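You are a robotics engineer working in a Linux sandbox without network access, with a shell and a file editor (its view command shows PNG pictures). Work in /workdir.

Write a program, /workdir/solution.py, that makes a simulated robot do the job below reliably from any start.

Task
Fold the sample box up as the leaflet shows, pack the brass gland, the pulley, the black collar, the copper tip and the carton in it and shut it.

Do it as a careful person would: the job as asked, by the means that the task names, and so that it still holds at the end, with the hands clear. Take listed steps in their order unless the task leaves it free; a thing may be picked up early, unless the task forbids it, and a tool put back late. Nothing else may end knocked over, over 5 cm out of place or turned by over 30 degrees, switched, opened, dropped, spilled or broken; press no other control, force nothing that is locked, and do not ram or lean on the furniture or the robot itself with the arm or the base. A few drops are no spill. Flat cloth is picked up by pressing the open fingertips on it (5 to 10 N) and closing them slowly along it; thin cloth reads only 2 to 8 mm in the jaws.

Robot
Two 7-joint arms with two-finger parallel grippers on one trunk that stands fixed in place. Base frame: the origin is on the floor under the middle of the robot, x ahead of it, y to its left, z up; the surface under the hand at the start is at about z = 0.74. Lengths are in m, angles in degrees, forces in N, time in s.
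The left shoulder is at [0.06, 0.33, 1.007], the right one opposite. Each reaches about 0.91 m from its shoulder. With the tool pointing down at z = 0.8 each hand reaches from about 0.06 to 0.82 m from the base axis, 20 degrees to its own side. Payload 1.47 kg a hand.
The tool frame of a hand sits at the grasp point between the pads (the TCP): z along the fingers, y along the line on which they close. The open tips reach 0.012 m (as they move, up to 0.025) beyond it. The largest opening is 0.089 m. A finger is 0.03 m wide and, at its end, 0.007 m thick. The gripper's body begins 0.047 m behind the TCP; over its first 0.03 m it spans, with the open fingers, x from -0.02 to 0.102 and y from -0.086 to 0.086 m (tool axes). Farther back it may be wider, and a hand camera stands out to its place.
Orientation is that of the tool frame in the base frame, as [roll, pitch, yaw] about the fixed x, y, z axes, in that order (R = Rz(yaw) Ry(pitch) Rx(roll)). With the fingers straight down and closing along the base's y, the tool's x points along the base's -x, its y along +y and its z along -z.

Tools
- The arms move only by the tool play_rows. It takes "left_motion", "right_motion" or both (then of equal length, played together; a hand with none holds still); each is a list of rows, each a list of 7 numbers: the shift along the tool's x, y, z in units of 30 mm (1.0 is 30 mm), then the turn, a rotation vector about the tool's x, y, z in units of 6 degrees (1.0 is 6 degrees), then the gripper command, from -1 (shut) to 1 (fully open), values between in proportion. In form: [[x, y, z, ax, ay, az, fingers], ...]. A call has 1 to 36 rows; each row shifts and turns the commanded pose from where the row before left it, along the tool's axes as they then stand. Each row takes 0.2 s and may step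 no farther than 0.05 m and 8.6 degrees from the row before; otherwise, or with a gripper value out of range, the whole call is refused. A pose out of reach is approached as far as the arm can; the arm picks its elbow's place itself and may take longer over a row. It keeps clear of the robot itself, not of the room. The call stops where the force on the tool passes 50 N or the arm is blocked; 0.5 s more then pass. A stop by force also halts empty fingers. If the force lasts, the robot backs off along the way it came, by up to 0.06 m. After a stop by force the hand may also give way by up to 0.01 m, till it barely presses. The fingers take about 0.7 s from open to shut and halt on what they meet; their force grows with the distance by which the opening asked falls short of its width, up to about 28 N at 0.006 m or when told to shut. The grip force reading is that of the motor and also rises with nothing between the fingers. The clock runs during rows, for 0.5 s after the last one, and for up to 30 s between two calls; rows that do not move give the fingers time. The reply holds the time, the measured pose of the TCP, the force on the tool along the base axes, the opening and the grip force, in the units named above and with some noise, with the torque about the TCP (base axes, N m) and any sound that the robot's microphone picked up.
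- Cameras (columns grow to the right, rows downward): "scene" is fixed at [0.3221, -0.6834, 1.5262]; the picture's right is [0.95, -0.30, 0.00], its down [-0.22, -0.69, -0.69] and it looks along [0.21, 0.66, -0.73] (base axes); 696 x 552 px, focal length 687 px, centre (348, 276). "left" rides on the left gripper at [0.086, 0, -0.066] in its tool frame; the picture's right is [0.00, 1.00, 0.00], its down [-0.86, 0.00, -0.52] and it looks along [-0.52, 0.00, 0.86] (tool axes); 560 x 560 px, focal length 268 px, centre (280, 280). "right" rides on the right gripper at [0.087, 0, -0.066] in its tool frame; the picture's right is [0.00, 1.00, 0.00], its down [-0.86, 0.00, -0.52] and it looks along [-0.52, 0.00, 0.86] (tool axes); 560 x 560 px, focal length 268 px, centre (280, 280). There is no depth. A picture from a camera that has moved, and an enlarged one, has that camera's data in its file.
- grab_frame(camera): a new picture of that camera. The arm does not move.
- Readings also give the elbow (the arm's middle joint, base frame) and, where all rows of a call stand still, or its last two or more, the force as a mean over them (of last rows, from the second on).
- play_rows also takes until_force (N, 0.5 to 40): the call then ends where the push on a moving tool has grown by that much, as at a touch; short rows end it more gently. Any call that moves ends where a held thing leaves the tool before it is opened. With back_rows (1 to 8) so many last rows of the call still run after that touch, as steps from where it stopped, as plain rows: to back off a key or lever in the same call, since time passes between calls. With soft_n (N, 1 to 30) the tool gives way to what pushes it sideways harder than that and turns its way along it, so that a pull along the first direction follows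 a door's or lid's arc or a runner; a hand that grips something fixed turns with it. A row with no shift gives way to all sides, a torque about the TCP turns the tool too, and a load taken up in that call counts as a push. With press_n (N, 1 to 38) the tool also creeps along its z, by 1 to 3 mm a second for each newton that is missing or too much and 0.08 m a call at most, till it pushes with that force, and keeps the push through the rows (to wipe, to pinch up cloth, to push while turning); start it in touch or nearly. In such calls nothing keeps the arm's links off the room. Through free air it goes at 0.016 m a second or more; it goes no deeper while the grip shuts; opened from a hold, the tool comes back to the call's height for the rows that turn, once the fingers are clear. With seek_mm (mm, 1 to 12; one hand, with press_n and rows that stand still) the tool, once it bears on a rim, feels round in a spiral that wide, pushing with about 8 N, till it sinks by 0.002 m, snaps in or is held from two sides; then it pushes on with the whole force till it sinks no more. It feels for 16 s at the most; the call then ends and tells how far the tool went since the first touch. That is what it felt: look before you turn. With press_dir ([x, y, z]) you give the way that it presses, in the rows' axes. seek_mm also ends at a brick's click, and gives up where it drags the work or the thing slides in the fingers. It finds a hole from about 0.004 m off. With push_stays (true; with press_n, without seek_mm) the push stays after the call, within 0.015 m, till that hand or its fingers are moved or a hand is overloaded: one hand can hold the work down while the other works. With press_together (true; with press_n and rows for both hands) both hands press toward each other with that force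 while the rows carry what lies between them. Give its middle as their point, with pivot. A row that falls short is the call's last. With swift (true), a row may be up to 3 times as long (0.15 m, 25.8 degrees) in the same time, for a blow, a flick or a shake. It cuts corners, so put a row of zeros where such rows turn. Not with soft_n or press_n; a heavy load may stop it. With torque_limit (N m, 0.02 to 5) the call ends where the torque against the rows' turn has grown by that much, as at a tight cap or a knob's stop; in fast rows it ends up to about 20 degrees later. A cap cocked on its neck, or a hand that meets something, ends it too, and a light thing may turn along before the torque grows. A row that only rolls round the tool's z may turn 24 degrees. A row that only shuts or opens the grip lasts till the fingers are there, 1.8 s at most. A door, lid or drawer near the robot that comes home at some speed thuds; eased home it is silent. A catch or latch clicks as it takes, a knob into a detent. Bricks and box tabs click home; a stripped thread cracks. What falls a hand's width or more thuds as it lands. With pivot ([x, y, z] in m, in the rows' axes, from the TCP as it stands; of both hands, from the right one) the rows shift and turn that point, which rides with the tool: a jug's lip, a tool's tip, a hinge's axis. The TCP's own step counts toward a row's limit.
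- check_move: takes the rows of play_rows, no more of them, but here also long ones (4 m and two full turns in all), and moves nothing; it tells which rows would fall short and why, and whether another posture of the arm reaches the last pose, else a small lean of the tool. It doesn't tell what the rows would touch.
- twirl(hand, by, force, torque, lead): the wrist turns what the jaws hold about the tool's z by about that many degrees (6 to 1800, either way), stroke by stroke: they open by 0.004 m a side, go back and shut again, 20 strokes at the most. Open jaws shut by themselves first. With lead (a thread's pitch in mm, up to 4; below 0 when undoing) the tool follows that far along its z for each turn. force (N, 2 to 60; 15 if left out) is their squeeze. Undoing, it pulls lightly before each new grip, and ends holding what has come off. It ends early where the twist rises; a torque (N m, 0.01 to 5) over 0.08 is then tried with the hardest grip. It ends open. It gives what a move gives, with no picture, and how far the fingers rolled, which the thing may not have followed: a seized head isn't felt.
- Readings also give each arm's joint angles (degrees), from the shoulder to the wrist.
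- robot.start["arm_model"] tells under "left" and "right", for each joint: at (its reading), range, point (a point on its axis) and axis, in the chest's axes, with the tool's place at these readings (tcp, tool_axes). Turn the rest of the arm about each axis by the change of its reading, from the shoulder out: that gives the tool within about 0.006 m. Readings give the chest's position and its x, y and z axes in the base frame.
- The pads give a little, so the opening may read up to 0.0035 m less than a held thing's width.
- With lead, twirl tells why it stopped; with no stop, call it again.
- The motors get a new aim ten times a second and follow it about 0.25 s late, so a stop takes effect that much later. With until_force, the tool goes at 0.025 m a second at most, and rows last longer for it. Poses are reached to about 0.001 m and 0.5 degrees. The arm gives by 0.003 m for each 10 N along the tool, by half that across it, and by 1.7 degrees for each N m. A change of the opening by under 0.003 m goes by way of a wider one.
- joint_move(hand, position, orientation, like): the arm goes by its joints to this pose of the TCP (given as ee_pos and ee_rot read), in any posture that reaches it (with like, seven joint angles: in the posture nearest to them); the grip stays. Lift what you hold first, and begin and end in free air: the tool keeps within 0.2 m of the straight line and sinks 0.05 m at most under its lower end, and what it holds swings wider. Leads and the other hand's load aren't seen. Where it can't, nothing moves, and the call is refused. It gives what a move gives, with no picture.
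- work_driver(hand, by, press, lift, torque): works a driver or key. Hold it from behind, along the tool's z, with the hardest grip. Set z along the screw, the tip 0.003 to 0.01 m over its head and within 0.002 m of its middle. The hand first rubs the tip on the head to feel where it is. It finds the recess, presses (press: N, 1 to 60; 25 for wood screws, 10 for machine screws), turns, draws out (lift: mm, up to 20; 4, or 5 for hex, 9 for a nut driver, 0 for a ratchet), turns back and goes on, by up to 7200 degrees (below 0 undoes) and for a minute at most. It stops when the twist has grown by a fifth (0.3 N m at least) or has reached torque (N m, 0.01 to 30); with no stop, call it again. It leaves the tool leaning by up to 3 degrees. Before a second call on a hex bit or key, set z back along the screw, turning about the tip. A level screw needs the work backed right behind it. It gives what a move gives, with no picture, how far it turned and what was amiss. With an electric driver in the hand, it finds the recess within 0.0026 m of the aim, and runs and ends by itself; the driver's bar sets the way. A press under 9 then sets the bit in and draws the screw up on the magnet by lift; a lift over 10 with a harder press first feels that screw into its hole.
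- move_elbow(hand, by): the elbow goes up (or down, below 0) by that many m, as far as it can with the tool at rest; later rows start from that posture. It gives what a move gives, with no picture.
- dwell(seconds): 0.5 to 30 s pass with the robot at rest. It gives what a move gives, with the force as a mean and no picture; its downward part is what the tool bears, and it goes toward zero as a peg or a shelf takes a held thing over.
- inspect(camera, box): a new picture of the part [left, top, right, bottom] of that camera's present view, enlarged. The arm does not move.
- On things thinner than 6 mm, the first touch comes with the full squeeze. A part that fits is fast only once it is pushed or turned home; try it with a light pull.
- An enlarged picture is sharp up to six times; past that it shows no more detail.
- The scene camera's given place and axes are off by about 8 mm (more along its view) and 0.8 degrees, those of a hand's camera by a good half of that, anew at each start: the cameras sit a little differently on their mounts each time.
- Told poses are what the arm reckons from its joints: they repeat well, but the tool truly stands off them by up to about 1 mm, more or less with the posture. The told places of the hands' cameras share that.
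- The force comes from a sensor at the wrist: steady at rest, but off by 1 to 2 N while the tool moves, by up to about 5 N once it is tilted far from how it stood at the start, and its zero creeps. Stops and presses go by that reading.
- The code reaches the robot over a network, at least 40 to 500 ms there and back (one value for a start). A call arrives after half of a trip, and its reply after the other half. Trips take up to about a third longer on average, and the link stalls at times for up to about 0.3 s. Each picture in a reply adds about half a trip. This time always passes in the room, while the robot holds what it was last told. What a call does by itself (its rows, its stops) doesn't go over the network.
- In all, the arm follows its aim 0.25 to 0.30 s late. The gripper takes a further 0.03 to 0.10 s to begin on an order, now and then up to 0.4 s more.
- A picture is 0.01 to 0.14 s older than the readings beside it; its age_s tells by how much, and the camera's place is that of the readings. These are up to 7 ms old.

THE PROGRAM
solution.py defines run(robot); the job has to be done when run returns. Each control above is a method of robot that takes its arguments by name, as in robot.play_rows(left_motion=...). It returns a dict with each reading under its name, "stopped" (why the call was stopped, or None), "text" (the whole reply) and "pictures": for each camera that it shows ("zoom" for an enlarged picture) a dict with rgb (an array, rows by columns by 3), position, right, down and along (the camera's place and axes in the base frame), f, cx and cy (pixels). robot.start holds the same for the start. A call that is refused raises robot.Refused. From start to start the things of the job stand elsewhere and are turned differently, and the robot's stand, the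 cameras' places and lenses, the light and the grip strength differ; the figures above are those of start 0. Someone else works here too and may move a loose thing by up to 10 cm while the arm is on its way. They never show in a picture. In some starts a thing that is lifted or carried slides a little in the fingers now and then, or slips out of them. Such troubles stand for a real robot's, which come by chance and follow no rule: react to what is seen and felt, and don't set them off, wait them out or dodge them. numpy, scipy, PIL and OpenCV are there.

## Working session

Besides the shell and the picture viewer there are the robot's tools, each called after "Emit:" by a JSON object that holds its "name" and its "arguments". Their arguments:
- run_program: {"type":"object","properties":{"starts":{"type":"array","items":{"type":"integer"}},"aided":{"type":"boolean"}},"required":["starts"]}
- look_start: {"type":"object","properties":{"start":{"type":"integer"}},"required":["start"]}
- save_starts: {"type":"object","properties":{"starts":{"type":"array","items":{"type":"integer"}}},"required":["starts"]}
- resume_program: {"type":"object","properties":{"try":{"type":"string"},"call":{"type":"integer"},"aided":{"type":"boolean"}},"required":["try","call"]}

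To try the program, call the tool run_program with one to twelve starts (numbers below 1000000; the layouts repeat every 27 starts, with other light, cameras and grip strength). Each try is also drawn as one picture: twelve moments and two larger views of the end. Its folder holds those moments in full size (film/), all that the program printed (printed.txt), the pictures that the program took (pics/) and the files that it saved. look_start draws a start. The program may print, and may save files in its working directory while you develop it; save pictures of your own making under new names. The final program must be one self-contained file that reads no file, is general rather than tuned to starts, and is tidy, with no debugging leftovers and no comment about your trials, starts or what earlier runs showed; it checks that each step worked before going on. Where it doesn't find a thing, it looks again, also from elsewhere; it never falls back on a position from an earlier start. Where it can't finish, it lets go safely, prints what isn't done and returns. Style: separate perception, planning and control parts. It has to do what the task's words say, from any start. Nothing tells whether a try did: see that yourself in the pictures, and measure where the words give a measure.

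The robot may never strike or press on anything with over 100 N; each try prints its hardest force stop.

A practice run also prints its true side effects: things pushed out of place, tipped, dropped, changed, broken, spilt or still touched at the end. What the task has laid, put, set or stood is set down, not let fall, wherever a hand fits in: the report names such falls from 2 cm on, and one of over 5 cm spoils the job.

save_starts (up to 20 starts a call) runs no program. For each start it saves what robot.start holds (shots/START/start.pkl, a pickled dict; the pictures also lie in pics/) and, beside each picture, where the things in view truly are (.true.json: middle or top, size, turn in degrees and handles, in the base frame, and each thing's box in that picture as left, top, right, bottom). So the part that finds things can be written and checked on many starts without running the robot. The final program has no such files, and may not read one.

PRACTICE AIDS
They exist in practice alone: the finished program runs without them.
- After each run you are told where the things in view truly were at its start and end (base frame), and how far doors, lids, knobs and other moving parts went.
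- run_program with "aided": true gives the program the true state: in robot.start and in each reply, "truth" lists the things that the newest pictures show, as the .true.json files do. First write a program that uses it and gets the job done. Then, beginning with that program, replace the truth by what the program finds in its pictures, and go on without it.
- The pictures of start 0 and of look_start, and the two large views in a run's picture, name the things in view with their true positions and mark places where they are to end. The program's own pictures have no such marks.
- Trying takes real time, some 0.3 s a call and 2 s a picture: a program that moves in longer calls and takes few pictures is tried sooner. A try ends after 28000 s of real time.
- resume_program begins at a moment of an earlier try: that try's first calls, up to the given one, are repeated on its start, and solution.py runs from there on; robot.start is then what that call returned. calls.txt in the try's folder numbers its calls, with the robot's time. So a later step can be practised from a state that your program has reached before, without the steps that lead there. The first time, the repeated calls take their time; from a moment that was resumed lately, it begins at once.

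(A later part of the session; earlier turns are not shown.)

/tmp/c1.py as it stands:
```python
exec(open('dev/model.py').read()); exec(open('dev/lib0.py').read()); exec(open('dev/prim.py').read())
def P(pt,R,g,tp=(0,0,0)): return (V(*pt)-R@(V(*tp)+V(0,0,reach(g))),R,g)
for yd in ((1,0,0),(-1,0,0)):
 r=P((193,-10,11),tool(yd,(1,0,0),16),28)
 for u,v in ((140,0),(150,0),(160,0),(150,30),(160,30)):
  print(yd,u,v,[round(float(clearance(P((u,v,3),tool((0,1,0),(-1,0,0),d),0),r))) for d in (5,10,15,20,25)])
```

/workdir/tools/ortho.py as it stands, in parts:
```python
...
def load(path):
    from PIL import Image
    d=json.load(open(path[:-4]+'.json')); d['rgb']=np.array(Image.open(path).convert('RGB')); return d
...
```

```bash
cd /workdir && for f in dev/e9.py dev/e16.py dev/e17.py dev/e18.py; do echo "#### $f"; cat $f; done; cat tools/mk.sh tools/last.sh tools/lib.py; ls dev tools runs
```

```text
#### dev/e9.py
def spin(b,h,pt,yaws,gap):
    return [b.P(pt,rz(y)@DOWN,gap) for y in yaws]
def frontlift(b):
    RH=tool((0,-1,0),(1,0.5,0),10); v=-10
    RP=RL(6)
    b.go(left=spin(b,'left',(30,150,120),(0,90,179),0),right=spin(b,'right',(-100,-170,130),(0,-90,-180,-270),60),ang=23,quiet=True)
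    b.go(left=[b.P((30,v,70),RH,0)],right=[b.P((-140,v,90),RP,60)],quiet=True)
    hold(b,'left',30,v,RH,30); b.sync()
    h='right'; H=(-117.4,v,1.5); e=V(-1,0,0); L=45.8
    flift(b,h,H,e,L,RP,angles=(15,30,45,60),N=12)
    G(b,h,[b.rel(h,e*42)]); b.sync()
    up(b,'left',20); RH=tool((0,-1,0),(0.3,1,0),14)
    hold(b,'left',42,42,RH,25,hi=20); b.sync()
def roll(b):
    h='right'; w=c_edge(b,0,24,60); b.off=np.zeros(3)
    G(b,h,[(w[0]-b.B@V(8,0,0),*w[1:]),w])
    servo(b,h,[c_edge(b,p/16,p,60) for p in (32,40,48,56)])
    servo(b,h,[c_edge(b,p/16,p,50) for p in (64,72,78)])
    for a,p in ((10,80),(20,83),(35,88),(50,97),(63,108),(73,118)):
        servo(b,h,[c_f(b,-1,a,p,30,max(24,50-a))])
    servo(b,h,[c_f(b,-1,73,118,30,g) for g in (20,16,12,8,4,0,0)])
    servo(b,h,[c_f(b,1,75,98,30,0,0)])
    servo(b,h,[c_f(b,1,75,98,30,g,0) for g in (4,8,12,16,20,24,28,32,36,40,44,48,52,52)])
    for a,p,u1 in ((76,115,-94),(78,130,-94),(82,142,-92),(88,150,-80),(90,158,-72),(90,168,-70.6)):
        q,n=chain(a,p,31)
        servo(b,h,[c_f(b,1,a,p,31,q[0]-u1,0)])
    R=RL(0)
    for g,w in ((12,19),(6,17),(0,13),(0,10)):
        G(b,h,[b.P((-65.8,-15,w),R,g)]*3)
    G(b,h,[b.rel(h,(0,0,0),10.5)]*3)
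    up(b,'left',80); RH=tool((0,-1,0),(0,1,0),15)
    G(b,'left',[b.P((-64,66,80),RH,0),b.P((-64,66,56),RH,0)])
    for N in (10,20,30):
        G(b,'left',[b.rel('left',(0,0,0))]*7,press_n=N,press_dir=tdir(b,'left',-UP))
    up(b,'left',80)
    G(b,h,[b.rel(h,(0,0,0),30)]*3); up(b,h,90)
    b.snap('scene','g2',(-40,0,30),260)
def run(robot):
    b=Bot(robot); frontlift(b); roll(b)
#### dev/e16.py
D2=lambda x:V(cosd(x),0,sind(x))
def lidpt(bw,A,s): return V(69.2,0,1.5)+45.1*D2(bw)+s*D2(A)+1.5*D2(A-90)
def lidpush(b,A,v=-15,l=6):
    gap=np.interp(A,(90,125),(70,88)); bw=min(89,A-np.interp(A,(30,90),(0,9))); l=np.interp(A,(110,150),(6,0)); R=RL(-l+1e-6)
    p=lidpt(bw,A,129)-(-R[:,2])*14 if A<90-l else lidpt(bw,A,np.interp(A,(100,150),(115,92)))
    p[1]=v
    return b.P(p,R,gap,(0,-gap/2,0))
def tuck(b,A,f,s,d=24,bw=87,v=-15):
    p1=lidpt(bw,A,s); p2=lidpt(bw,A,128.3)-1.5*D2(A-90)+d*D2(A+f)+1.5*D2(A+f-90)
    x=p1-p2; R=RL(np.degrees(np.arctan2(x[2],x[0]))+1e-6); m=(p1+p2)/2; m[1]=v
    return b.P(m,R,np.linalg.norm(x))
def prep(b):
    RH=tool((0,1,0),(-1,0,0),25); h='right'; e=V(1,0,0)
    b.go(left=b.P((145,100,100),RH,0),right=b.P((255,-130,100),tool((1,0,0),e,6),60),quiet=True)
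    b.go(left=b.P((145,0,70),RH,0),right=b.P((255,0,80),tool((1,0,0),e,6),60),quiet=True)
    hold(b,'left',145,0,RH,30); b.sync()
    crease(b,h,(242.6,0,1.5),e,35.5,(1,0,0),(),amax=118)
    up(b,'left',80)
    b.go(left=b.P((60,120,100),DOWN,48),right=b.P((150,-150,100),DOWN,40),quiet=True)
    b.go(left=b.P((100,100,100),DOWN,48),right=b.P((-10,-100,100),DOWN,40),quiet=True)
    pinch(b,'right',(-10,-87,18),DOWN); b.sync()
    ear2(b,'left',1,1,0,70)
    unpinch(b,'right'); pinch(b,'left',(-10,87,18),DOWN); b.sync()
    ear2(b,'right',-1,1,0,70)
    unpinch(b,'left'); pinch(b,'right',(-10,-87,18),DOWN); b.sync()
    h='left'
    G(b,h,[b.P((175,130,110),rz(y)@DOWN,40) for y in (0,90,179)],ang=23,quiet=True)
    R=tool((0,-1,0),(1,0,0),25); pt=(178,81.6,14); H=(69.2,0,1.5)
    pinch(b,h,pt,R)
    G(b,h,[b.P(rot_u(pt,H,x),ry(-x)@R,4)[:2]+(0,) for x in list(np.arange(5,96,5))+list(np.arange(90,39,-10))])
    unpinch(b,h); unpinch(b,'right'); b.sync()
def close(b):
    h='right'
    b.go(left=[b.P((-20,150,150),tool((0,-1,0)),40)],right=[b.P((60,-200,150),rz(y)@DOWN,70) for y in (0,-90,-180,-270)],ang=23,quiet=True)
    pinch(b,'left',(-25,87,35),tool((0,-1,0),(-1,0,0),45),30); b.sync()
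    w=lidpush(b,31); G(b,h,[(w[0]+V(22,0,70),*w[1:]),(w[0]+V(12,0,0),*w[1:])])
    G(b,h,[lidpush(b,A) for A in np.arange(31,137,5)])
    unpinch(b,'left',20,50); RB=tool((0,-1,0),(1,0,0),30)
    G(b,'left',[b.P((-40,170,90),tool((0,-1,0),(-1,0,0),20),30),b.P((110,170,70),RB,70),b.P((110,-10,30),RB,70)]); b.sync()
    G(b,'left',b.P((73,-10,22),RB,70,(-15,0,0)))
    G(b,h,[lidpush(b,A) for A in (142,148,155)])
    for A,f,s in ((155,50,97),(155,70,92),(155,90,88),(156,110,85),(161,110,85),(166.5,108,85)):
        G(b,h,[tuck(b,A,f,s)]*2)
    p,R,g=tuck(b,166.5,108,85); G(b,h,[(p+b.B@V(-12,0,0),R,g+24)]*2)
    for A in (171,176,181):
        p=lidpt(88,A,85); p[1]=-15; G(b,h,[b.P(p,RL(8),75,(0,-37.5,0))]*2)
    for N in (6,12):
        G(b,h,[b.rel(h,(0,0,0))]*5,press_n=N)
    G(b,h,b.rel(h,(0,0,15)));G(b,h,b.rel(h,(0,0,90)));G(b,'left',b.rel('left',(40,0,0)))
    b.go(right=b.rel(h,(60,-250,40)),left=b.rel('left',(20,200,100)))
    b.snap('scene','g2',(0,0,50),260); print(b.angles()); b.upd(b.r.dwell(seconds=10)); b.snap('scene','g3',(0,0,50),260); print(b.angles())
def run(robot):
    b=Bot(robot); b.hide='lfe rfe wt iw fw ls rs'.split(); b.yd={'left':(0,1,0),'right':(0,1,0)}
    prep(b); print('prep done',b.n); close(b)
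#### dev/e17.py
LAY=[('pulley',-28,-20,86,48,7),('carton',27,30,63,36,7),('black collar',-2,-57,13,38,6),('brass gland',25,-29,119,32,3),('copper tip',-22,36,87,28,10)]
ITEM={'pulley':(592,441,0),'carton':(558,-275,36),'black collar':(609,279,0),'brass gland':(526,219,-54),'copper tip':(416,-266,0)}
def W(p,yaw,gap): R=rz(yaw)@DOWN; return (V(*p)-R[:,2]*reach(gap),R,gap)
def run(robot):
    b=Bot(robot); b.hide='lfe rfe wt iw fw ls rs lbe rbe llw rlw lf'.split()
    G(b,'left',[b.P((100,200,170),tool((0,-1,0)),60),b.P((100,250,170),rz(90)@DOWN,60),b.P((100,280,170),DOWN,60)],quiet=True)
    G(b,'right',b.P((0,-250,150),DOWN,60),quiet=True)
    for n,u,v,ang,wd,tw in LAY:
        x,y,yaw=ITEM[n]; h='left' if y>0 else 'right'
        yaw=(yaw+90)%180-90
        G(b,h,[W((x,y,900),yaw,wd+25),W((x,y,800),yaw,wd+25)],quiet=True); b.snap(h,'p_'+n.split()[-1])
        p=W((x,y,740+tw),yaw,wd)
        G(b,h,(*p[:2],wd+25),quiet=True); f0=b.upd(b.r.dwell(seconds=0.5))[h+'_mean force']
        G(b,h,[b.rel(h,(0,0,0),0)]*2); G(b,h,b.rel(h,(0,0,80)),quiet=True); f1=b.upd(b.r.dwell(seconds=1))[h+'_mean force']; print(n,'weight',np.array(f1)-f0)
        y2=(ang-90+90)%180-90; R=rz(y2)@DOWN
        G(b,h,[b.P((u,v,110),R,wd)[:2]+(0,),b.P((u,v,tw+3+6),R,wd)[:2]+(0,)])
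        G(b,h,b.rel(h,(0,0,-9)),until_force=2,step=3)
        G(b,h,[b.rel(h,(0,0,0),wd+6)]*2,quiet=True); G(b,h,b.rel(h,(0,0,110)))
        G(b,h,b.P((0,250*SG[h],150),DOWN,60),quiet=True)
    b.snap('scene','g2',(0,0,30),260); print(b.angles())
#### dev/e18.py
D2=lambda x:V(cosd(x),0,sind(x))
def lidpt(bw,A,s): return V(69.2,0,1.5)+45.1*D2(bw)+s*D2(A)+1.5*D2(A-90)
def lidpush(b,A,v=-15,l=6):
    gap=np.interp(A,(90,125),(70,88)); bw=min(89,A-np.interp(A,(30,90),(0,9))); l=np.interp(A,(110,150),(6,0)); R=RL(-l+1e-6)
    p=lidpt(bw,A,129)-(-R[:,2])*14 if A<90-l else lidpt(bw,A,np.interp(A,(100,150),(115,92)))
    p[1]=v
    return b.P(p,R,gap,(0,-gap/2,0))
def tuck(b,A,f,s,d=24,bw=87,v=-15):
    p1=lidpt(bw,A,s); p2=lidpt(bw,A,128.3)-1.5*D2(A-90)+d*D2(A+f)+1.5*D2(A+f-90)
    x=p1-p2; R=RL(np.degrees(np.arctan2(x[2],x[0]))+1e-6); m=(p1+p2)/2; m[1]=v
    return b.P(m,R,np.linalg.norm(x))
def close(b):
    h='right'
    b.go(left=[b.P((-20,200,150),rz(y)@DOWN,40) for y in (0,90,179)],right=[b.P((60,-200,150),rz(y)@DOWN,70) for y in (0,-90,-180,-270)],ang=23,quiet=True)
    pinch(b,'left',(-25,87,35),tool((0,-1,0),(-1,0,0),45),30); b.sync()
    w=lidpush(b,31); G(b,h,[(w[0]+V(22,0,70),*w[1:]),(w[0]+V(12,0,0),*w[1:])])
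    G(b,h,[lidpush(b,A) for A in np.arange(31,137,5)])
    unpinch(b,'left',20,50); RB=tool((0,-1,0),(1,0,0),30)
    G(b,'left',[b.P((-40,170,90),tool((0,-1,0),(-1,0,0),20),30),b.P((110,170,70),RB,70),b.P((110,-10,30),RB,70)]); b.sync()
    G(b,'left',b.P((73,-10,22),RB,70,(-15,0,0)))
    G(b,h,[lidpush(b,A) for A in (142,148,155)]); b.both=True
    for A,f,s in ((155,50,97),(155,70,92),(155,90,88),(156,110,85),(161,110,85),(166.5,108,85)):
        G(b,h,[tuck(b,A,f,s)]*2)
        if np.linalg.norm(b.F(h))>18: return
    p,R,g=tuck(b,166.5,108,85); G(b,h,[(p+b.B@V(-12,0,0),R,g+24)]*2)
    for A in (171,176,181):
        p=lidpt(88,A,85); p[1]=-15; G(b,h,[b.P(p,RL(8),75,(0,-37.5,0))]*2)
    for N in (6,12):
        G(b,h,[b.rel(h,(0,0,0))]*5,press_n=N)
    G(b,h,b.rel(h,(0,0,15)));G(b,h,b.rel(h,(0,0,90)));G(b,'left',b.rel('left',(40,0,0)))
    b.go(right=b.rel(h,(60,-250,40)),left=b.rel('left',(20,200,100)))
    b.snap('scene','g2',(0,0,50),260); print(b.angles()); b.upd(b.r.dwell(seconds=10)); b.snap('scene','g3',(0,0,50),260); print(b.angles())
def run(robot):
    b=Bot(robot); b.hide='lfe rfe wt iw fw ls rs'.split(); b.yd={'left':(0,1,0),'right':(0,1,0)}
    close(b)
cd /workdir; cat dev/model.py dev/lib0.py dev/prim.py "$@" > solution.py; python3 -c "import solution"
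d=$(ls -d /workdir/runs/*|tail -1); echo $d; cut -c1-${1:-260} $d/printed.txt
import pickle,json,glob,sys,os,time
for _f in ('1_base','2_models','3_perception','4_planning'):
    _p=f'/workdir/src/{_f}.py'
    if os.path.exists(_p): exec(compile(open(_p).read(),_p,'exec'))
np.set_printoptions(precision=1,suppress=True,linewidth=200)
def own_screens(pic,gap=89):
    A=np.array([pic['right'],pic['down'],pic['along']]); C=np.array([[0,1,0],[-.856,0,-.517],[-.517,0,.856]]); R=A.T@C
    p=np.array(pic['position'])*1000-R@vec(86,0,-66)
    return [s@R.T+p for s in gripper_solids(gap)]
def true_box(T): b=T['sample box']; return Place(b['centre'][0]*1000,b['centre'][1]*1000,b['yaw']+90)
def shot_truth(s):
    T={}
    for f in glob.glob(f'/workdir/shots/{s}/pics/*.true.json'):
        for t in json.load(open(f))['things']: T[t['name']]=t
    return T
def overlay(view,rgb,solids,col=(255,0,0),k=1):
    im=cv2.resize(rgb,None,fx=k,fy=k,interpolation=cv2.INTER_CUBIC) if rgb.shape[0]==view.shape[0] else rgb
    for s in solids:
        c=view.project(s)
        if not np.isnan(c).any(): cv2.polylines(im,[cv2.convexHull(np.round(((c+.5)*k-.5)*16).astype(np.int32))],True,col,1,cv2.LINE_AA,4)
    return im
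dev:
blank.png
c1.py
e1.py
e10.py
e11.py
e12.py
e13.py
e14.py
e15.py
e16.py
e17.py
e18.py
e2.py
e3.py
e4.py
e5.py
e6.py
e7.py
e8.py
e9.py
lib0.py
model.py
prim.py
prim2.py

runs:
002_start0
004_start1
005_start11
006_start11
007_start11
008_start11
009_start11
010_start11
011_start11
012_start1
013_start11
014_start11
015_start11
016_start11
017_start11
018_start11
019_start11
020_start11
021_start11
022_start11
023_start11
024_start11
025_start11
026_start11
027_start11
028_start11
029_start11
030_start11
031_start11
032_start11
033_start11
034_start11
035_start11
036_start11
037_start11
038_start11
039_start11
040_start11
041_start11
042_start11
043_start0
043_start1
043_start2
043_start3
043_start4
043_start5
043_start6
043_start7
043_start8
043_start9
044_start17
045_start11
045_start19
045_start6

tools:
geo.py
last.sh
lib.py
ls.py
m.py
mk.sh
ortho.py
pack.py
```

```bash
cd /workdir; cat dev/model.py
```

```text
import numpy as np, cv2, itertools
from scipy.spatial import cKDTree, ConvexHull
def reach(gap): return 59.1+55*np.sqrt(1-((gap/2-9)/55)**2)+61-150
def boxv(x,y,z): return np.array(list(itertools.product(x,y,z)),float)
def gripper(g):
    """convex parts in the tool frame"""
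    t=reach(g); P={}
    for s in(-1,1):
        h=g/2
        P[f'fing{s}']=np.vstack([boxv((-15,15),(s*h,s*(h+6)),(t,t-42)),boxv((-11,11),(s*h,s*(h+13)),(t-9,)),boxv((-11,11),(s*(h+4),s*(h+44)),(t-58,t-70))])
        P[f'kn{s}']=np.vstack([boxv((-14,14),(s*(h+4),s*(h+42)),(t-58,t-70)),boxv((-14,14),(s*14,s*48),(-78,-98))])
    P['body']=np.vstack([boxv((-22,22),(-47,47),(-47,)),boxv((-30,30),(-50,50),(-100,)),boxv((-38,38),(-42,42),(-150,))])
    P['back']=boxv((-52,-28),(-16,16),(-80,-122))
    P['cam']=boxv((72,104),(-14,14),(-60,-93))
    P['strut']=np.vstack([boxv((80,90),(-6,6),(-80,-88)),boxv((28,),(-6,6),(-100,-118))])
    P['wrist']=boxv((-42,42),(-42,42),(-150,-290))
    return P
_cloud={}
def cloud(g):
    g=round(g/4)*4
    if g not in _cloud:
        pts=[]
        for v in gripper(g).values():
            for tri in v[ConvexHull(v,qhull_options='QJ').simplices]:
                n=int(max(np.linalg.norm(tri-np.roll(tri,1,0),axis=1))/6)+1
                i,j=np.meshgrid(np.arange(n+1),np.arange(n+1)); m=i+j<=n
                pts.append(tri[0]+np.outer(i[m]/n,tri[1]-tri[0])+np.outer(j[m]/n,tri[2]-tri[0]))
        p=np.vstack(pts); p=p[np.unique(np.round(p/4).astype(int),axis=0,return_index=True)[1]]
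        _cloud[g]=(p,cKDTree(p))
    return _cloud[g]
def clearance(a,b):
    if np.linalg.norm(a[0]-b[0])>420: return 99
    p=(cloud(a[2])[0]@a[1].T+a[0]-b[0])@b[1]
    return min(99,cloud(b[2])[1].query(p,distance_upper_bound=40)[0].min())
def edges(v):
    H=ConvexHull(v,qhull_options='QJ'); E=set()
    for i,s in enumerate(H.simplices):
        for j,nb in enumerate(H.neighbors[i]):
            if H.equations[i,:3]@H.equations[nb,:3]<0.999: E.add(tuple(sorted(np.delete(s,j))))
    return E
def project(pic,P):
    d=P-np.asarray(pic['position'])*1000; z=d@np.asarray(pic['along'])
    return np.stack([pic['cx']+pic['f']*(d@np.asarray(pic['right']))/z, pic['cy']+pic['f']*(d@np.asarray(pic['down']))/z],-1)
def draw(im,pic,parts,p,R,col=(255,0,0),off=(0,0)):
    for v in parts.values():
        q=project(pic,v@R.T+p)+off
        for a,b in edges(v): cv2.line(im,tuple(int(x) for x in q[a]),tuple(int(x) for x in q[b]),col,1,cv2.LINE_AA)
```

View /workdir/start0/pics/000_scene.png

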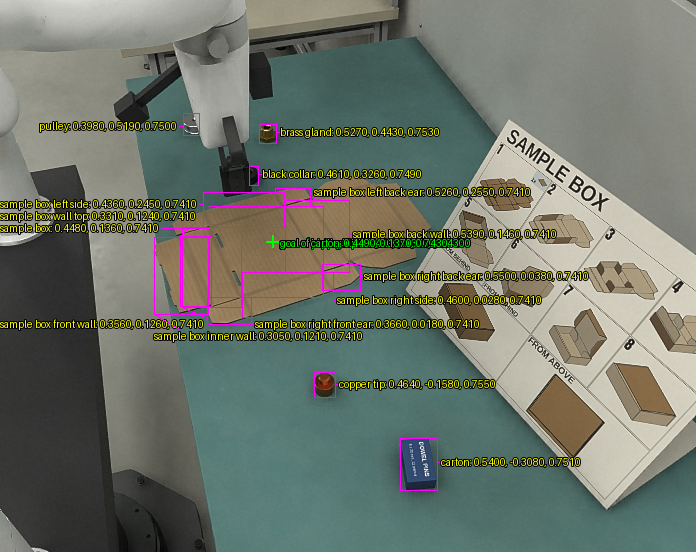

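```bash
cd /workdir && cat dev/c1.py; cat /tmp/t4.py; cat tools/ls.py; for f in dev/e10.py dev/e11.py dev/e12.py dev/e13.py; do echo "## $f"; cat $f; done | cut -c1-220
```

```text
import pickle
def W(p,yaw,gap): return (V(*p),rz(yaw)@DOWN,gap)
def run(robot):
    t0=time.time(); b=Bot(robot); out=[]
    for x,y,z,yaws in ((330,220,1090,(0,)),(560,230,1080,(0,)),(560,230,1080,(90,179))):
        b.go(left=[W((x,y,z),a,89) for a in yaws],right=[W((x,-y,z),-a,89) for a in yaws],quiet=True,ang=23 if len(yaws)>1 else 8,step=45)
        for h in('left','right'):
            o=robot.grab_frame(camera=h); o['hand']=h; out.append(o)
    pickle.dump(out,open('survey.pkl','wb'))
exec(open('/workdir/tools/lib.py').read())
for f in sys.argv[1:]:
    S=pickle.load(open(f,'rb')); eyes={h:Eye() for h in HANDS}; T={}
    for o in S:
        for t in o['truth']: T[t['name']]=t
    pics=[o['pictures'][o['hand']] for o in S]
    views=[View(p,eyes[o['hand']],own_screens(p)) for o,p in zip(S,pics)]
    for h in HANDS: eyes[h].learn_colours([v for v in views if v.eye is eyes[h]])
    p0=search_box(views,{}); p,fit=calibrate(views,p0); tb=true_box(T)
    tab=find_table(views,p)
    print(f[5:17],'err',vec(*p)-tb,round(fit.agreement,2),'table',vec(*tab[:4]),len(tab.obstacles),'ages',[pic['age_s'] for pic in pics])
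    print('  single',*[vec(*fit_box([v],p,{})[0])-p for v in views])
    for h in HANDS:
        vs=[v for v in views if v.eye is eyes[h]]; m=eyes[h].mount; eyes[h].mount=np.zeros(6); q,_=calibrate(vs,p0); print('  only',h,vec(*q)-tb,end=''); eyes[h].mount=m
    print()
    g=Grid(tab.near,tab.far,tab.right,tab.left); ok=~grown(g.fill(tab.obstacles),3)
    for n in PARTS:
        q=search_part(views,n,g,ok)
        if q is None: print('  ',n,'not found'); continue
        vs=sorted(views,key=lambda v:np.linalg.norm(v.position[:2]-q.xy))[:3]; out=[]
        for v in vs:
            r,ft=fit_part(v,n,q)
            if ft.count>8: out.append('%s a%.1f'%(vec(r.x-T[n]['centre'][0]*1000,r.y-T[n]['centre'][1]*1000,wrap(r.yaw-T[n]['yaw'],PARTS[n].period or .001)),ft.agreement))
        print('  ',n[-6:],*out)
import json,glob,pickle,sys,os
import numpy as np
for s in sorted(int(x) for x in os.listdir('shots')):
    T={}
    for f in glob.glob(f'shots/{s}/pics/*.true.json'):
        for t in json.load(open(f))['things']: T[t['name']]=t
    st=pickle.load(open(f'shots/{s}/start.pkl','rb'))
    b=T['sample box']
    print(s,'box',b['centre'],b['size'],b['yaw'],'|',' '.join(f"{n[:3]}{T[n]['centre'][:2]}".replace(' ','') for n in ['brass gland','pulley','black collar','copper tip','carton'] if n in T), 'ch',st['chest position'])
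    if s in (0,1,2,3,27):print('    ',[ (T[n]['size']) for n in ['brass gland','pulley','black collar','copper tip','carton'] if n in T])
names=set()
for f in glob.glob(f'shots/*/pics/*.true.json'):
    for t in json.load(open(f))['things']: names.add(t['name'])
print(names)
## dev/e10.py
def pinch_side(b,h,u=10):
    s=SG[h]; R=tool((0,-1,0),(0,s,0),0)
    G(b,h,[b.P((u,s*60,75),R,50),b.P((u,s*90,75),R,50),b.P((u,s*90,16),R,50)],quiet=True)
    G(b,h,[b.P((u,s*np.interp(g,(10,40),(86.6,90)),16),R,g) for g in (40,30,20,10,0,0)],quiet=True)
    G(b,h,[b.rel(h,(0,0,0))]*6,press_n=15,push_stays=True)
def roll(b):
    h='right'; w=c_edge(b,0,24,60); b.off=np.zeros(3)
    G(b,h,[(w[0]-b.B@V(8,0,0),*w[1:]),w])
    G(b,h,[c_edge(b,p/16,p,60) for p in (32,40,48,56)]+[c_edge(b,p/16,p,50) for p in (64,72)])
    for a,p in ((15,72),(35,72),(55,74),(75,78),(92,84),(93,100),(93,118),(92,132)):
        G(b,h,[c_f(b,-1,a,p,30,36)])
    G(b,h,[c_f(b,-1,85,90,32,36),c_f(b,-1,65,60,32,36),c_f(b,-1,40,45,32,50)])
    up(b,h,95)
    b.snap('scene','g1',(-40,0,30),260)
def run(robot):
    b=Bot(robot); up(b,'left',75); pinch_side(b,'left'); b.sync(); roll(b)
## dev/e11.py
def run(robot):
    b=Bot(robot); b.both=True; h='right'
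    b.cmd[h]=(*b.meas(h),10.5); b.cmd['left']=(*b.meas('left'),0)
    o=G(b,'left',[b.rel('left',(0,0,0))]*7,press_n=25,press_dir=tdir(b,'left',-UP),push_stays=True)
    for g in (7,4,0):
        o=G(b,h,[b.rel(h,(0,0,0),g)]*4); print(o['right_gripper_force'])
    o=G(b,'left',[b.rel('left',(0,0,0))]*7,press_n=35,press_dir=tdir(b,'left',-UP),push_stays=True)
    for g in (10,0):
        o=G(b,h,[b.rel(h,(0,0,0),g)]*4); print(o['right_gripper_force'])
    print(o['text'])
    G(b,'left',b.rel('left',(0,0,30)));G(b,'left',b.rel('left',(0,100,10)))
    G(b,h,[b.rel(h,(0,0,0),30)]*3); up(b,h,90)
    b.snap('scene','g2',(-40,0,30),260)
## dev/e12.py
def crease(b,h,H,e,L,ydir,presses=(18,),amax=140):
    e=V(*e); R=tool(ydir,e,6)
    flift(b,h,H,e,L,R,N=12)
    w=padpush(b,H,e,L,R,28,8)
    G(b,h,[b.rel(h,e*32),(w[0]+b.B@e*6,*w[1:])])
    RG=lambda a:(tool(ydir,e,np.interp(a,(90,135),(6,16))),a,8,np.interp(a,(50,100),(60,26)))
    G(b,h,[padpush(b,H,e,L,*RG(a)) for a in np.arange(28,amax+1,8)])
    for N in presses:
        G(b,h,[b.rel(h,(0,0,0))]*7,press_n=N,press_dir=tdir(b,h,-e*sind(142)+UP*cosd(142)))
    G(b,h,[padpush(b,H,e,L,*RG(a)[:3],26) for a in np.arange(130,55,-12)])
    up(b,h,80)
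def wing(b,h,presses):
    s=SG[h]; o=OTHER[h]; e=V(0,s,0); R=tool((0,1,0),e,6); RH=tool((0,1,0),-e,12)
    b.go(**{h:b.P((190,140*s,80),R,60),o:b.P((190,-50*s,80),RH,0)},quiet=True)
    hold(b,o,190,-50*s,RH); b.sync()
    crease(b,h,(190,81.6*s,1.5),e,36.9,(0,1,0),presses)
    up(b,o,80)
def drag(b,c,yaw):
    h='right'; R=tool((1,0,0))
    G(b,h,[b.P((-65.6,0,80),R,40),b.P((-65.6,0,18),R,40)],quiet=True); G(b,h,[b.rel(h,(0,0,0),0)]*3)
    b.c=V(*c,740); b.B=rz(yaw)
    G(b,h,b.P((-65.6,0,18),R,10)[:2]+(0,),step=20)
    G(b,h,[b.rel(h,(0,0,0),40)]*3,quiet=True); up(b,h,90); b.sync()
def run(robot):
    b=Bot(robot)
    G(b,'left',[b.P((50,250,130),DOWN,0)],quiet=True)
    drag(b,(370,-10),0)
    G(b,'right',b.P((100,-150,100),DOWN,60),quiet=True)
    wing(b,'right',(12,24,36)); b.sync()
    wing(b,'left',(36,))
    b.snap('scene','g2',(100,0,30),360)
## dev/e13.py
def rot_u(p,H,a):
    """turn p about the v axis through H, lifting the +u side by a"""
    return V(*H)+ry(-a)@(V(*p)-V(*H))
def run(robot):
    b=Bot(robot); b.hide='lfe rfe wt iw fw ls rs'.split()
    RH=tool((0,1,0),(-1,0,0),25); h='right'; e=V(1,0,0)
    b.go(left=b.P((145,100,100),RH,0),right=b.P((255,-130,100),tool((1,0,0),e,6),60),quiet=True)
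    b.go(left=b.P((145,0,70),RH,0),right=b.P((255,0,80),tool((1,0,0),e,6),60),quiet=True)
    hold(b,'left',145,0,RH,30); b.sync()
    crease(b,h,(242.6,0,1.5),e,35.5,(1,0,0),(24,))
    up(b,'left',80); RH=tool((0,1,0),(0,1,0),25)
    hold(b,'left',-10,60,RH,15); b.sync()
    R=tool((1,0,0))
    G(b,h,[b.P((242,-20,70),R,40),b.P((242,-20,12),R,40)]); G(b,h,[b.rel(h,(0,0,0),0)]*3)
    H=(69.2,0,1.5)
    for a in (20,40):
        G(b,h,[b.P(rot_u((242,-20,12),H,x),ry(-x*0.8)@R,3)[:2]+(0,) for x in (a-15,a-10,a-5,a)])
    G(b,h,[b.rel(h,(0,0,0),30)]*3); G(b,h,b.rel(h,(-25,0,50)))
    b.snap('scene','g2',(100,0,30),360); print(b.angles())
```

```bash
cd /workdir && python3 tools/ls.py | head -26 | cut -c1-230; ls runs/043_start0 runs/045_start11; cat tools/pack.py | head -60
```

```text
0 box [0.448, 0.136, 0.741] [0.173, 0.138, 0.003] -84.0 | bra[0.527,0.443] pul[0.398,0.519] bla[0.461,0.326] cop[0.464,-0.158] car[0.54,-0.308] ch [0.0, -0.0, 1.0069]
     [[0.037, 0.032, 0.026], [0.048, 0.048, 0.02], [0.038, 0.038, 0.018], [0.028, 0.028, 0.03], [0.058, 0.036, 0.022]]
1 box [0.51, -0.099, 0.741] [0.173, 0.138, 0.003] -90.0 | bra[0.443,0.336] pul[0.676,0.123] bla[0.464,0.218] cop[0.675,-0.295] car[0.54,-0.379] ch [-0.0001, 0.0001, 1.0069]
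     [[0.037, 0.032, 0.026], [0.048, 0.048, 0.02], [0.038, 0.038, 0.018], [0.028, 0.028, 0.03], [0.058, 0.036, 0.022]]
2 box [0.517, 0.013, 0.741] [0.173, 0.138, 0.003] -73.0 | bra[0.287,0.233] pul[0.32,0.313] bla[0.419,0.203] cop[0.546,-0.398] car[0.326,-0.368] ch [0.0002, 0.0001, 1.0068]
     [[0.037, 0.032, 0.026], [0.048, 0.048, 0.02], [0.038, 0.038, 0.018], [0.028, 0.028, 0.03], [0.058, 0.036, 0.022]]
3 box [0.571, -0.009, 0.741] [0.173, 0.138, 0.003] -44.0 | bra[0.427,0.153] pul[0.57,0.324] bla[0.434,0.267] cop[0.466,-0.241] car[0.491,-0.382] ch [-0.0001, 0.0, 1.007]
     [[0.037, 0.032, 0.026], [0.048, 0.048, 0.02], [0.038, 0.038, 0.018], [0.028, 0.028, 0.03], [0.058, 0.036, 0.022]]
4 box [0.53, -0.056, 0.741] [0.173, 0.138, 0.003] -99.0 | bra[0.538,0.11] pul[0.399,0.075] bla[0.574,0.18] cop[0.633,-0.357] car[0.491,-0.388] ch [-0.0001, -0.0001, 1.0071]
5 box [0.537, 0.089, 0.741] [0.173, 0.138, 0.003] -72.0 | bra[0.499,0.387] pul[0.597,0.345] bla[0.52,0.469] cop[0.587,-0.172] car[0.523,-0.134] ch [0.0, -0.0, 1.0071]
6 box [0.576, 0.095, 0.741] [0.173, 0.138, 0.003] -116.0 | bra[0.592,0.48] pul[0.667,0.413] bla[0.51,0.449] cop[0.617,-0.111] car[0.53,-0.196] ch [-0.0, 0.0001, 1.007]
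7 box [0.469, -0.138, 0.741] [0.173, 0.138, 0.003] -81.0 | bra[0.486,0.208] pul[0.34,0.101] bla[0.608,0.232] cop[0.669,-0.291] car[0.428,-0.314] ch [-0.0001, -0.0001, 1.007]
8 box [0.499, -0.075, 0.741] [0.173, 0.138, 0.003] -72.0 | bra[0.608,0.189] pul[0.719,0.24] bla[0.434,0.157] cop[0.562,-0.314] car[0.704,-0.203] ch [-0.0, -0.0, 1.007]
9 box [0.595, 0.017, 0.741] [0.173, 0.138, 0.003] -58.0 | bra[0.461,0.175] pul[0.309,0.086] bla[0.554,0.241] cop[0.448,-0.405] car[0.343,-0.214] ch [0.0001, -0.0001, 1.0071]
10 box [0.534, 0.009, 0.741] [0.173, 0.138, 0.003] -63.0 | bra[0.562,0.24] pul[0.661,0.232] bla[0.624,0.313] cop[0.591,-0.231] car[0.44,-0.292] ch [0.0002, -0.0002, 1.007]
11 box [0.503, 0.021, 0.741] [0.173, 0.138, 0.003] -101.0 | bra[0.526,0.219] pul[0.592,0.441] bla[0.609,0.279] cop[0.416,-0.266] car[0.558,-0.275] ch [-0.0001, -0.0001, 1.007]
12 box [0.436, 0.088, 0.741] [0.173, 0.138, 0.003] -83.0 | bra[0.49,0.272] pul[0.32,0.292] bla[0.297,0.221] cop[0.415,-0.13] car[0.44,-0.298] ch [0.0001, 0.0001, 1.0071]
13 box [0.599, -0.067, 0.741] [0.173, 0.138, 0.003] -73.0 | bra[0.643,0.357] pul[0.499,0.159] bla[0.394,0.138] cop[0.647,-0.228] car[0.46,-0.284] ch [-0.0001, -0.0001, 1.0071]
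14 box [0.552, -0.09, 0.741] [0.173, 0.138, 0.003] -93.0 | bra[0.752,0.133] pul[0.466,0.223] bla[0.573,0.113] cop[0.573,-0.375] car[0.681,-0.414] ch [0.0001, 0.0001, 1.007]
15 box [0.569, -0.081, 0.741] [0.173, 0.138, 0.003] -68.0 | bra[0.564,0.169] pul[0.579,0.268] bla[0.738,0.188] cop[0.72,-0.325] car[0.613,-0.263] ch [-0.0001, 0.0001, 1.0069]
16 box [0.56, 0.078, 0.741] [0.173, 0.138, 0.003] -71.0 | bra[0.459,0.259] pul[0.364,0.223] bla[0.605,0.258] cop[0.393,-0.137] car[0.495,-0.163] ch [-0.0002, 0.0001, 1.0071]
17 box [0.554, 0.112, 0.741] [0.173, 0.138, 0.003] 85.0 | bra[0.532,0.376] pul[0.519,0.296] bla[0.793,0.331] cop[0.527,-0.159] car[0.646,-0.045] ch [0.0003, -0.0, 1.007]
18 box [0.612, 0.128, 0.741] [0.173, 0.138, 0.003] -39.0 | bra[0.439,0.363] pul[0.42,0.189] bla[0.652,0.464] cop[0.434,-0.066] car[0.348,0.047] ch [-0.0, 0.0001, 1.0069]
19 box [0.413, -0.075, 0.741] [0.173, 0.138, 0.003] -55.0 | bra[0.544,0.276] pul[0.263,0.084] bla[0.326,0.204] cop[0.501,-0.362] car[0.403,-0.324] ch [0.0002, -0.0001, 1.0069]
27 box [0.448, 0.136, 0.741] [0.173, 0.138, 0.003] -84.0 | bra[0.527,0.443] pul[0.398,0.518] bla[0.461,0.326] cop[0.463,-0.158] car[0.54,-0.308] ch [0.0, 0.0, 1.0069]
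     [[0.037, 0.032, 0.026], [0.048, 0.048, 0.02], [0.038, 0.038, 0.018], [0.028, 0.028, 0.03], [0.058, 0.036, 0.022]]
runs/043_start0:
calls.txt
film
film.png
pics
printed.txt
solution.py

runs/045_start11:
calls.txt
film
film.png
pics
printed.txt
solution.py
survey.pkl
import numpy as np, itertools
from scipy.optimize import minimize
# name, half width along closing, half length across, round?, height
IT=[('carton',18,29,0,22),('pulley',24,24,1,20),('collar',19,19,1,18),('gland',17.5,17.5,1,26),('tip',14,14,1,30)]
TIPW={'carton':9,'pulley':8,'collar':8,'gland':6,'tip':14}
def outline(it,x):
    _,a,b,r,h=it; t=np.linspace(0,2*np.pi,24,endpoint=False)
    P=np.c_[a*np.cos(t),a*np.sin(t)] if r else np.array([(a*i,b*j) for i in(-1,-.5,0,.5,1) for j in(-1,-.6,-.2,.2,.6,1) if abs(i)==1 or abs(j)==1])
    return rot(P,x)
def rot(P,x):
    c,s=np.cos(x[2]),np.sin(x[2]); return P@np.array([[c,s],[-s,c]])+x[:2]
def sd(it,x,P):
    c,s=np.cos(x[2]),np.sin(x[2]); Q=(P-x[:2])@np.array([[c,-s],[s,c]])
    if it[3]: return np.hypot(*Q.T)-it[1]
    d=np.abs(Q)-[it[1],it[2]]; return np.hypot(*np.maximum(d,0).T)+np.minimum(d.max(1),0)
def fingers(it,x,w):
    h=it[1]+3; z=w-TIPW[it[0]]; out=h+(6+7*min(z,9)/9+max(0,z-9)*31/49)
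    return rot(np.array([(s*a,b) for s in(-1,1) for a,bb in((h,15),(h+6,15),(out,12)) for b in(-bb,0,bb)]),x)
def margins(X,order):
    m=[]
    for k,i in enumerate(order):
        it=IT[i]; x=X[3*i:3*i+3]; P=outline(it,x)
        m+=[P[:,0].min()+55,64-P[:,0].max(),79-P[:,1].max(),P[:,1].min()+79]
        F=fingers(it,x,47); m+=[F[:,0].min()+60.8,64.2-F[:,0].max(),85-F[:,1].max(),F[:,1].min()+85]
        for j in order[:k]:
            y=X[3*j:3*j+3]; m+=[sd(IT[j],y,P).min(),sd(it,x,outline(IT[j],y)).min(),sd(IT[j],y,fingers(it,x,3+IT[j][4])).min()]
    return np.array(m)
rng=np.random.default_rng(0); res=[]
import time; t0=time.time()
while time.time()-t0<200:
    order=list(rng.permutation(5)); X=np.c_[rng.uniform(-35,40,5),rng.uniform(-55,55,5),rng.uniform(0,3.14,5)*20].ravel()
    sc=np.tile([1,1,1/20],5)
    r=minimize(lambda z:-z[-1],np.r_[X,-20],jac=lambda z:np.r_[np.zeros(15),-1],constraints={'type':'ineq','fun':lambda z:margins(z[:-1]*sc,order)-z[-1]},method='SLSQP',options={'maxiter':40})
    X=r.x[:-1]*sc; res.append((margins(X,order).min(),order,X))
res.sort(key=lambda r:-r[0]); print(len(res))
for m,o,X in res[:6]: print('%.1f'%m,[(IT[i][0],round(X[3*i]),round(X[3*i+1]),round(np.degrees(X[3*i+2]))%180) for i in o])
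```

```bash
cd /workdir && python3 /tmp/t4.py runs/044_start17/survey.pkl runs/045_start11/survey.pkl runs/045_start19/survey.pkl runs/045_start6/survey.pkl 2>&1 | cut -c1-200; python3 - <<'E'
import pickle
S=pickle.load(open('/workdir/runs/045_start11/survey.pkl','rb'))
print([k for k in S[0]]); print(S[0]['text'][:600])
for t in S[0]['truth'][:4]: print(t)
st=pickle.load(open('/workdir/shots/11/start.pkl','rb')); print([k for k in st]); print(st['arm_model']['left'])
E
```

```text
044_start17/ err [ 1.3  2.8 -0.1] 0.9 table [ 384. 1056. -600.  696.] 1 ages [0.114, 0.115, 0.114, 0.096, 0.092, 0.094]
  single [-0.3 -0.2  0.1] [-0.6 -0.2  0.2] [0.2 0.2 0. ] [ 0.  -0.1 -0.1] [0.  0.1 0. ] [-0.1 -0.3 -0.1]
  only left [1.5 3.  0. ]  only right [-0.6 -0.2  0.1]
   pulley [ 0.8  1.5 -0. ] a1.0 [-1.   1.4 -0. ] a0.9 [0.3 1.2 0. ] a1.0
   carton [-0.6  2.8  1. ] a1.0 [ 1.3  4.1 -0.1] a1.0 [0.4 4.1 0.7] a0.9
   collar [ 1.5  1.  -0. ] a0.5 [2.4 0.7 0. ] a0.5
    gland [1.1 1.6 1.8] a0.6 [-1.8  3.5 -8.1] a0.7 [-0.1  1.4  3.6] a0.8
   er tip [1.9 3.3 0. ] a0.9 [-1.8  1.   0. ] a1.0 [ 2.9  3.4 -0. ] a1.0
045_start11/ err [ -0.9   0.9 360.3] 0.97 table [ 280.  956. -596.  692.] 1 ages [0.029, 0.035, 0.025, 0.032, 0.016, 0.046]
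  single [-0.5  0.2  0. ] [-0.4 -0.2 -0.1] [0.5 0.2 0. ] [ 1.4 -0.7  0.1] [-0.1  0.5 -0.1] [ 0.1 -1.4  0.1]
  only left [ -0.8   1.6 360.4]  only right [ -0.1  -1.3 360.4]
   pulley [-1.9 -0.4  0. ] a0.9 [ 0.5 -0.4  0. ] a1.0 [-0.5 -1.5 -0. ] a1.0
   carton [1.2 0.7 0.1] a1.0 [-0.1 -0.4  0.2] a1.0 [0.5 1.5 0.3] a1.0
   collar [-1.9 -0.2 -0. ] a1.0 [ 1.4 -0.2  0. ] a0.7 [ 0.6 -0.8 -0. ] a0.6
    gland [ 0.4  0.2 -9.1] a0.6 [-0.8  0.1 -7.5] a0.3 [-0.8  1.  -5.4] a0.6
   er tip [1.6 2.6 0. ] a0.7 [0.7 2.  0. ] a0.4 [ 0.9 -0.1 -0. ] a0.7
045_start19/ err [ 0.5 -1.6  0.3] 0.99 table [ 232.  908. -744.  544.] 1 ages [0.023, 0.031, 0.023, 0.031, 0.034, 0.042]
  single [-0.3  0.4  0.2] [-0.9 -0.2 -0.1] [1.1 0.2 0.2] [ 0.5 -0.  -0. ] [0.1 0.6 0. ] [ 0.1 -0.5  0.1]
  only left [-0.2  0.4  0.2]  only right [ 0.7 -2.2  0.1]
   pulley [ 0.3 -2.2  0. ] a1.0 [ 0.9 -0.6  0. ] a1.0
   carton [ 0.1 -0.3 -0.9] a1.0 [-0.2 -0.6  0. ] a1.0 [-1.6 -1.1 -0.4] a1.0
   collar [ 2.6 -1.2 -0. ] a0.7 [ 0.1 -1.3  0. ] a1.0
    gland [ 1.2 -1.2 21. ] a1.0 [-2.1  0.3 19.3] a0.6 [-0.2 -1.3 19.3] a0.9
   er tip [ 0.3 -0.6  0. ] a0.9 [-2.  -0.6 -0. ] a0.4 [-0.1 -0.5  0. ] a1.0
045_start6/s err [ -0.5   0.1 360.2] 0.95 table [ 380. 1056. -552.  740.] 1 ages [0.022, 0.017, 0.045, 0.041, 0.037, 0.022]
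  single [-0.4 -0.7  0.1] [-0.4 -0.6 -0.2] [0.1 0.3 0. ] [ 1.  -0.6 -0.1] [ 0.   0.2 -0. ] [-0.1 -1.   0.3]
  only left [  0.3   0.7 360.5]  only right [ -0.2  -3.3 360.2]
   pulley [ 0.6 -1.5 -0. ] a1.0 [ 0.6 -1.6  0. ] a1.0 [-1.  -2.4  0. ] a1.0
   carton [-0.4 -1.  -0.6] a1.0 [-0.8 -1.8 -0.5] a1.0 [ 1.7 -1.6 -0.8] a1.0
   collar [ 1.8 -1.3  0. ] a0.9 [ 1.1 -1.5 -0. ] a1.0 [ 1.1 -1.9 -0. ] a0.6
    gland [ 1.1 -1.3 29.6] a0.9 [  1.6  -1.5 -27.2] a1.0
   er tip [0.6 0.3 0. ] a1.0 [0.6 0.9 0. ] a0.9 [-1.   1.3  0. ] a1.0
['stopped', 'text', 'taken', 'truth', 'pictures', 'hand']
taken
{'name': 'sample box', 'centre': [0.503, 0.021, 0.741], 'size': [0.173, 0.138, 0.003], 'yaw': -101.0, 'tilt': 0, 'foot_top_z': [0.74, 0.743]}
{'name': 'brass gland', 'centre': [0.526, 0.219, 0.753], 'size': [0.037, 0.032, 0.026], 'yaw': -54.0, 'tilt': 0, 'foot_top_z': [0.74, 0.766]}
{'name': 'sample box inside', 'top': [0.505, 0.021, 0.743], 'size': [0.146, 0.101], 'yaw': -101.0}
{'name': 'pulley', 'centre': [0.592, 0.441, 0.75], 'size': [0.048, 0.048, 0.02], 'yaw': -177.0, 'tilt': 0, 'foot_top_z': [0.74, 0.76]}
['stopped', 'text', 'time_s', 'left_ee_pos', 'left_ee_rot', 'left_ft_force', 'left_torque', 'left_finger_gap', 'left_gripper_force', 'left_joint angles', 'left_elbow', 'right_ee_pos', 'right_ee_rot', 'right_ft_force', 'right_torque', 'right_finger_gap', 'right_gripper_force', 'right_joint angles', 'right_elbow', 'chest position', 'chest axes', 'pictures', 'arm_model']
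{'at': [38.58, -17.92, -14.46, 117.24, -4.44, 80.22, -154.41], 'range': [[-175.0, 175.0], [-116.0, 118.0], [-175.0, 175.0], [-3.0, 181.0], [-175.0, 175.0], [-95.0, 178.0], [-175.0, 175.0]], 'point': [[0.06, 0.33, 0.0], [0.06, 0.33, 0.0], [-0.0105, 0.3862, 0.2788], [0.0355, 0.3663, 0.2944], [0.3545, 0.2205, 0.3122], [0.3545, 0.2205, 0.3122], [0.423, 0.1877, 0.2151]], 'axis': [[0.0, 0.0, -1.0], [0.6236, 0.7818, 0.0], [0.2406, -0.1919, -0.9515], [0.4181, 0.9052, -0.0768], [-0.889, 0.4251, 0.1705], [0.4313, 0.9022, -0.0005], [0.0008, 0.0002, 1.0]], 'slides': [False, False, False, False, False, False, False], 'tcp': [0.4228, 0.1877, 0.0653], 'tool_axes': [[-1.0, -0.0008, 0.0008], [-0.0008, 1.0, -0.0002], [-0.0008, -0.0002, -1.0]]}
```

```bash
cd /workdir && for r in 029 030 031 032 033 034; do echo "== $r $(wc -l < runs/${r}_start11/printed.txt)"; done; sed -n '/^def frontlift\|^def roll/,$p' runs/033_start11/solution.py | cut -c1-200 | tail -32; cut -c1-150 runs/033_start11/printed.txt | sed 's/ lfe=[0-9]*//; s/ rfe=[0-9]*//' | tail -48
```

```text
== 029 27
== 030 18
== 031 18
== 032 18
== 033 15
== 034 40
   off left [-4.   4.5 -2. ]
   !! hands clearance 7
2 t181 L tip[-65.9  65.8  70.7] F[-0.2 -0.5  0.2] g0.0 R tip[-65.    1.3  16.4] F[ 0.1 -0.2 -0.2] g9.4  wt=60 iw=120 fw=91 ls=90 rs=90 lbe=70 r
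   !! hands clearance 5
3 t182 L tip[-65.5  64.9  70.6] F[-0.5 -0.4 -0.1] g0.0 R tip[-64.9   1.2  15.9] F[-0.4 -0.3  0.1] g12.2  wt=50 iw=122 fw=90 ls=88 rs=88 lbe=70 
   !! hands clearance 5
4 t184 L tip[-65.   65.2  65.4] F[0.  0.  8.2] g0.0 R tip[-65.1   1.2  15.9] F[-0.7 -0.8 -0.2] g11.5  wt=54 iw=120 fw=90 ls=88 rs=88 lbe=70 rbe
dict_keys(['stopped', 'text', 'time_s', 'left_ee_pos', 'left_ee_rot', 'left_ft_force', 'left_mean force', 'left_torque', 'left_finger_gap', 'left_grip
5 t186 L tip[-64.6  65.1  65. ] F[-1.1  1.4 14.5] g0.0 R tip[-65.3   1.1  15.9] F[-1.4 -0.9 -0.4] g10.8  wt=59 iw=118 fw=90 ls=88 rs=88 lbe=70 
6 t188 L tip[-63.8  65.   63.8] F[-0.1  2.1 21.8] g0.0 R tip[-65.4   1.   15.8] F[-1.4 -1.1 -0.3] g10.8  wt=70 iw=108 fw=90 ls=88 rs=88 lbe=70 
7 t190 L tip[-63.9  65.2  63.8] F[-2.2  3.7 31. ] g0.0 R tip[-65.4   1.   15.8] F[-0.9 -0.9 -0.2] g10.8  wt=70 iw=108 fw=90 ls=88 rs=88 lbe=70 
   !! hands clearance 8
9 t192 L tip[-65.8  65.2  68.7] F[-0.6 -0.8  0.2] g0.0 R tip[-64.4   1.3  16.3] F[ 0.4 -0.2 -0.1] g10.8  wt=64 iw=113 fw=90 ls=88 rs=88 
10 t193 L tip[-65.6 165.2  79.2] F[-0.6 -0.9  0.2] g0.0 R tip[-64.7   1.1  16.3] F[ 0.4 -0.7  0.2] g10.8  wt=63 iw=114 fw=90 ls=88 rs=88
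11 t195 L tip[-65.6 165.7  78.8] F[-0.4 -0.7  0.1] g0.0 R tip[-64.4   1.2  16.7] F[ 0.7 -0.1  0.8] g29.9  iw=100 wt=50 fw=88 ls=87 rs=87
```

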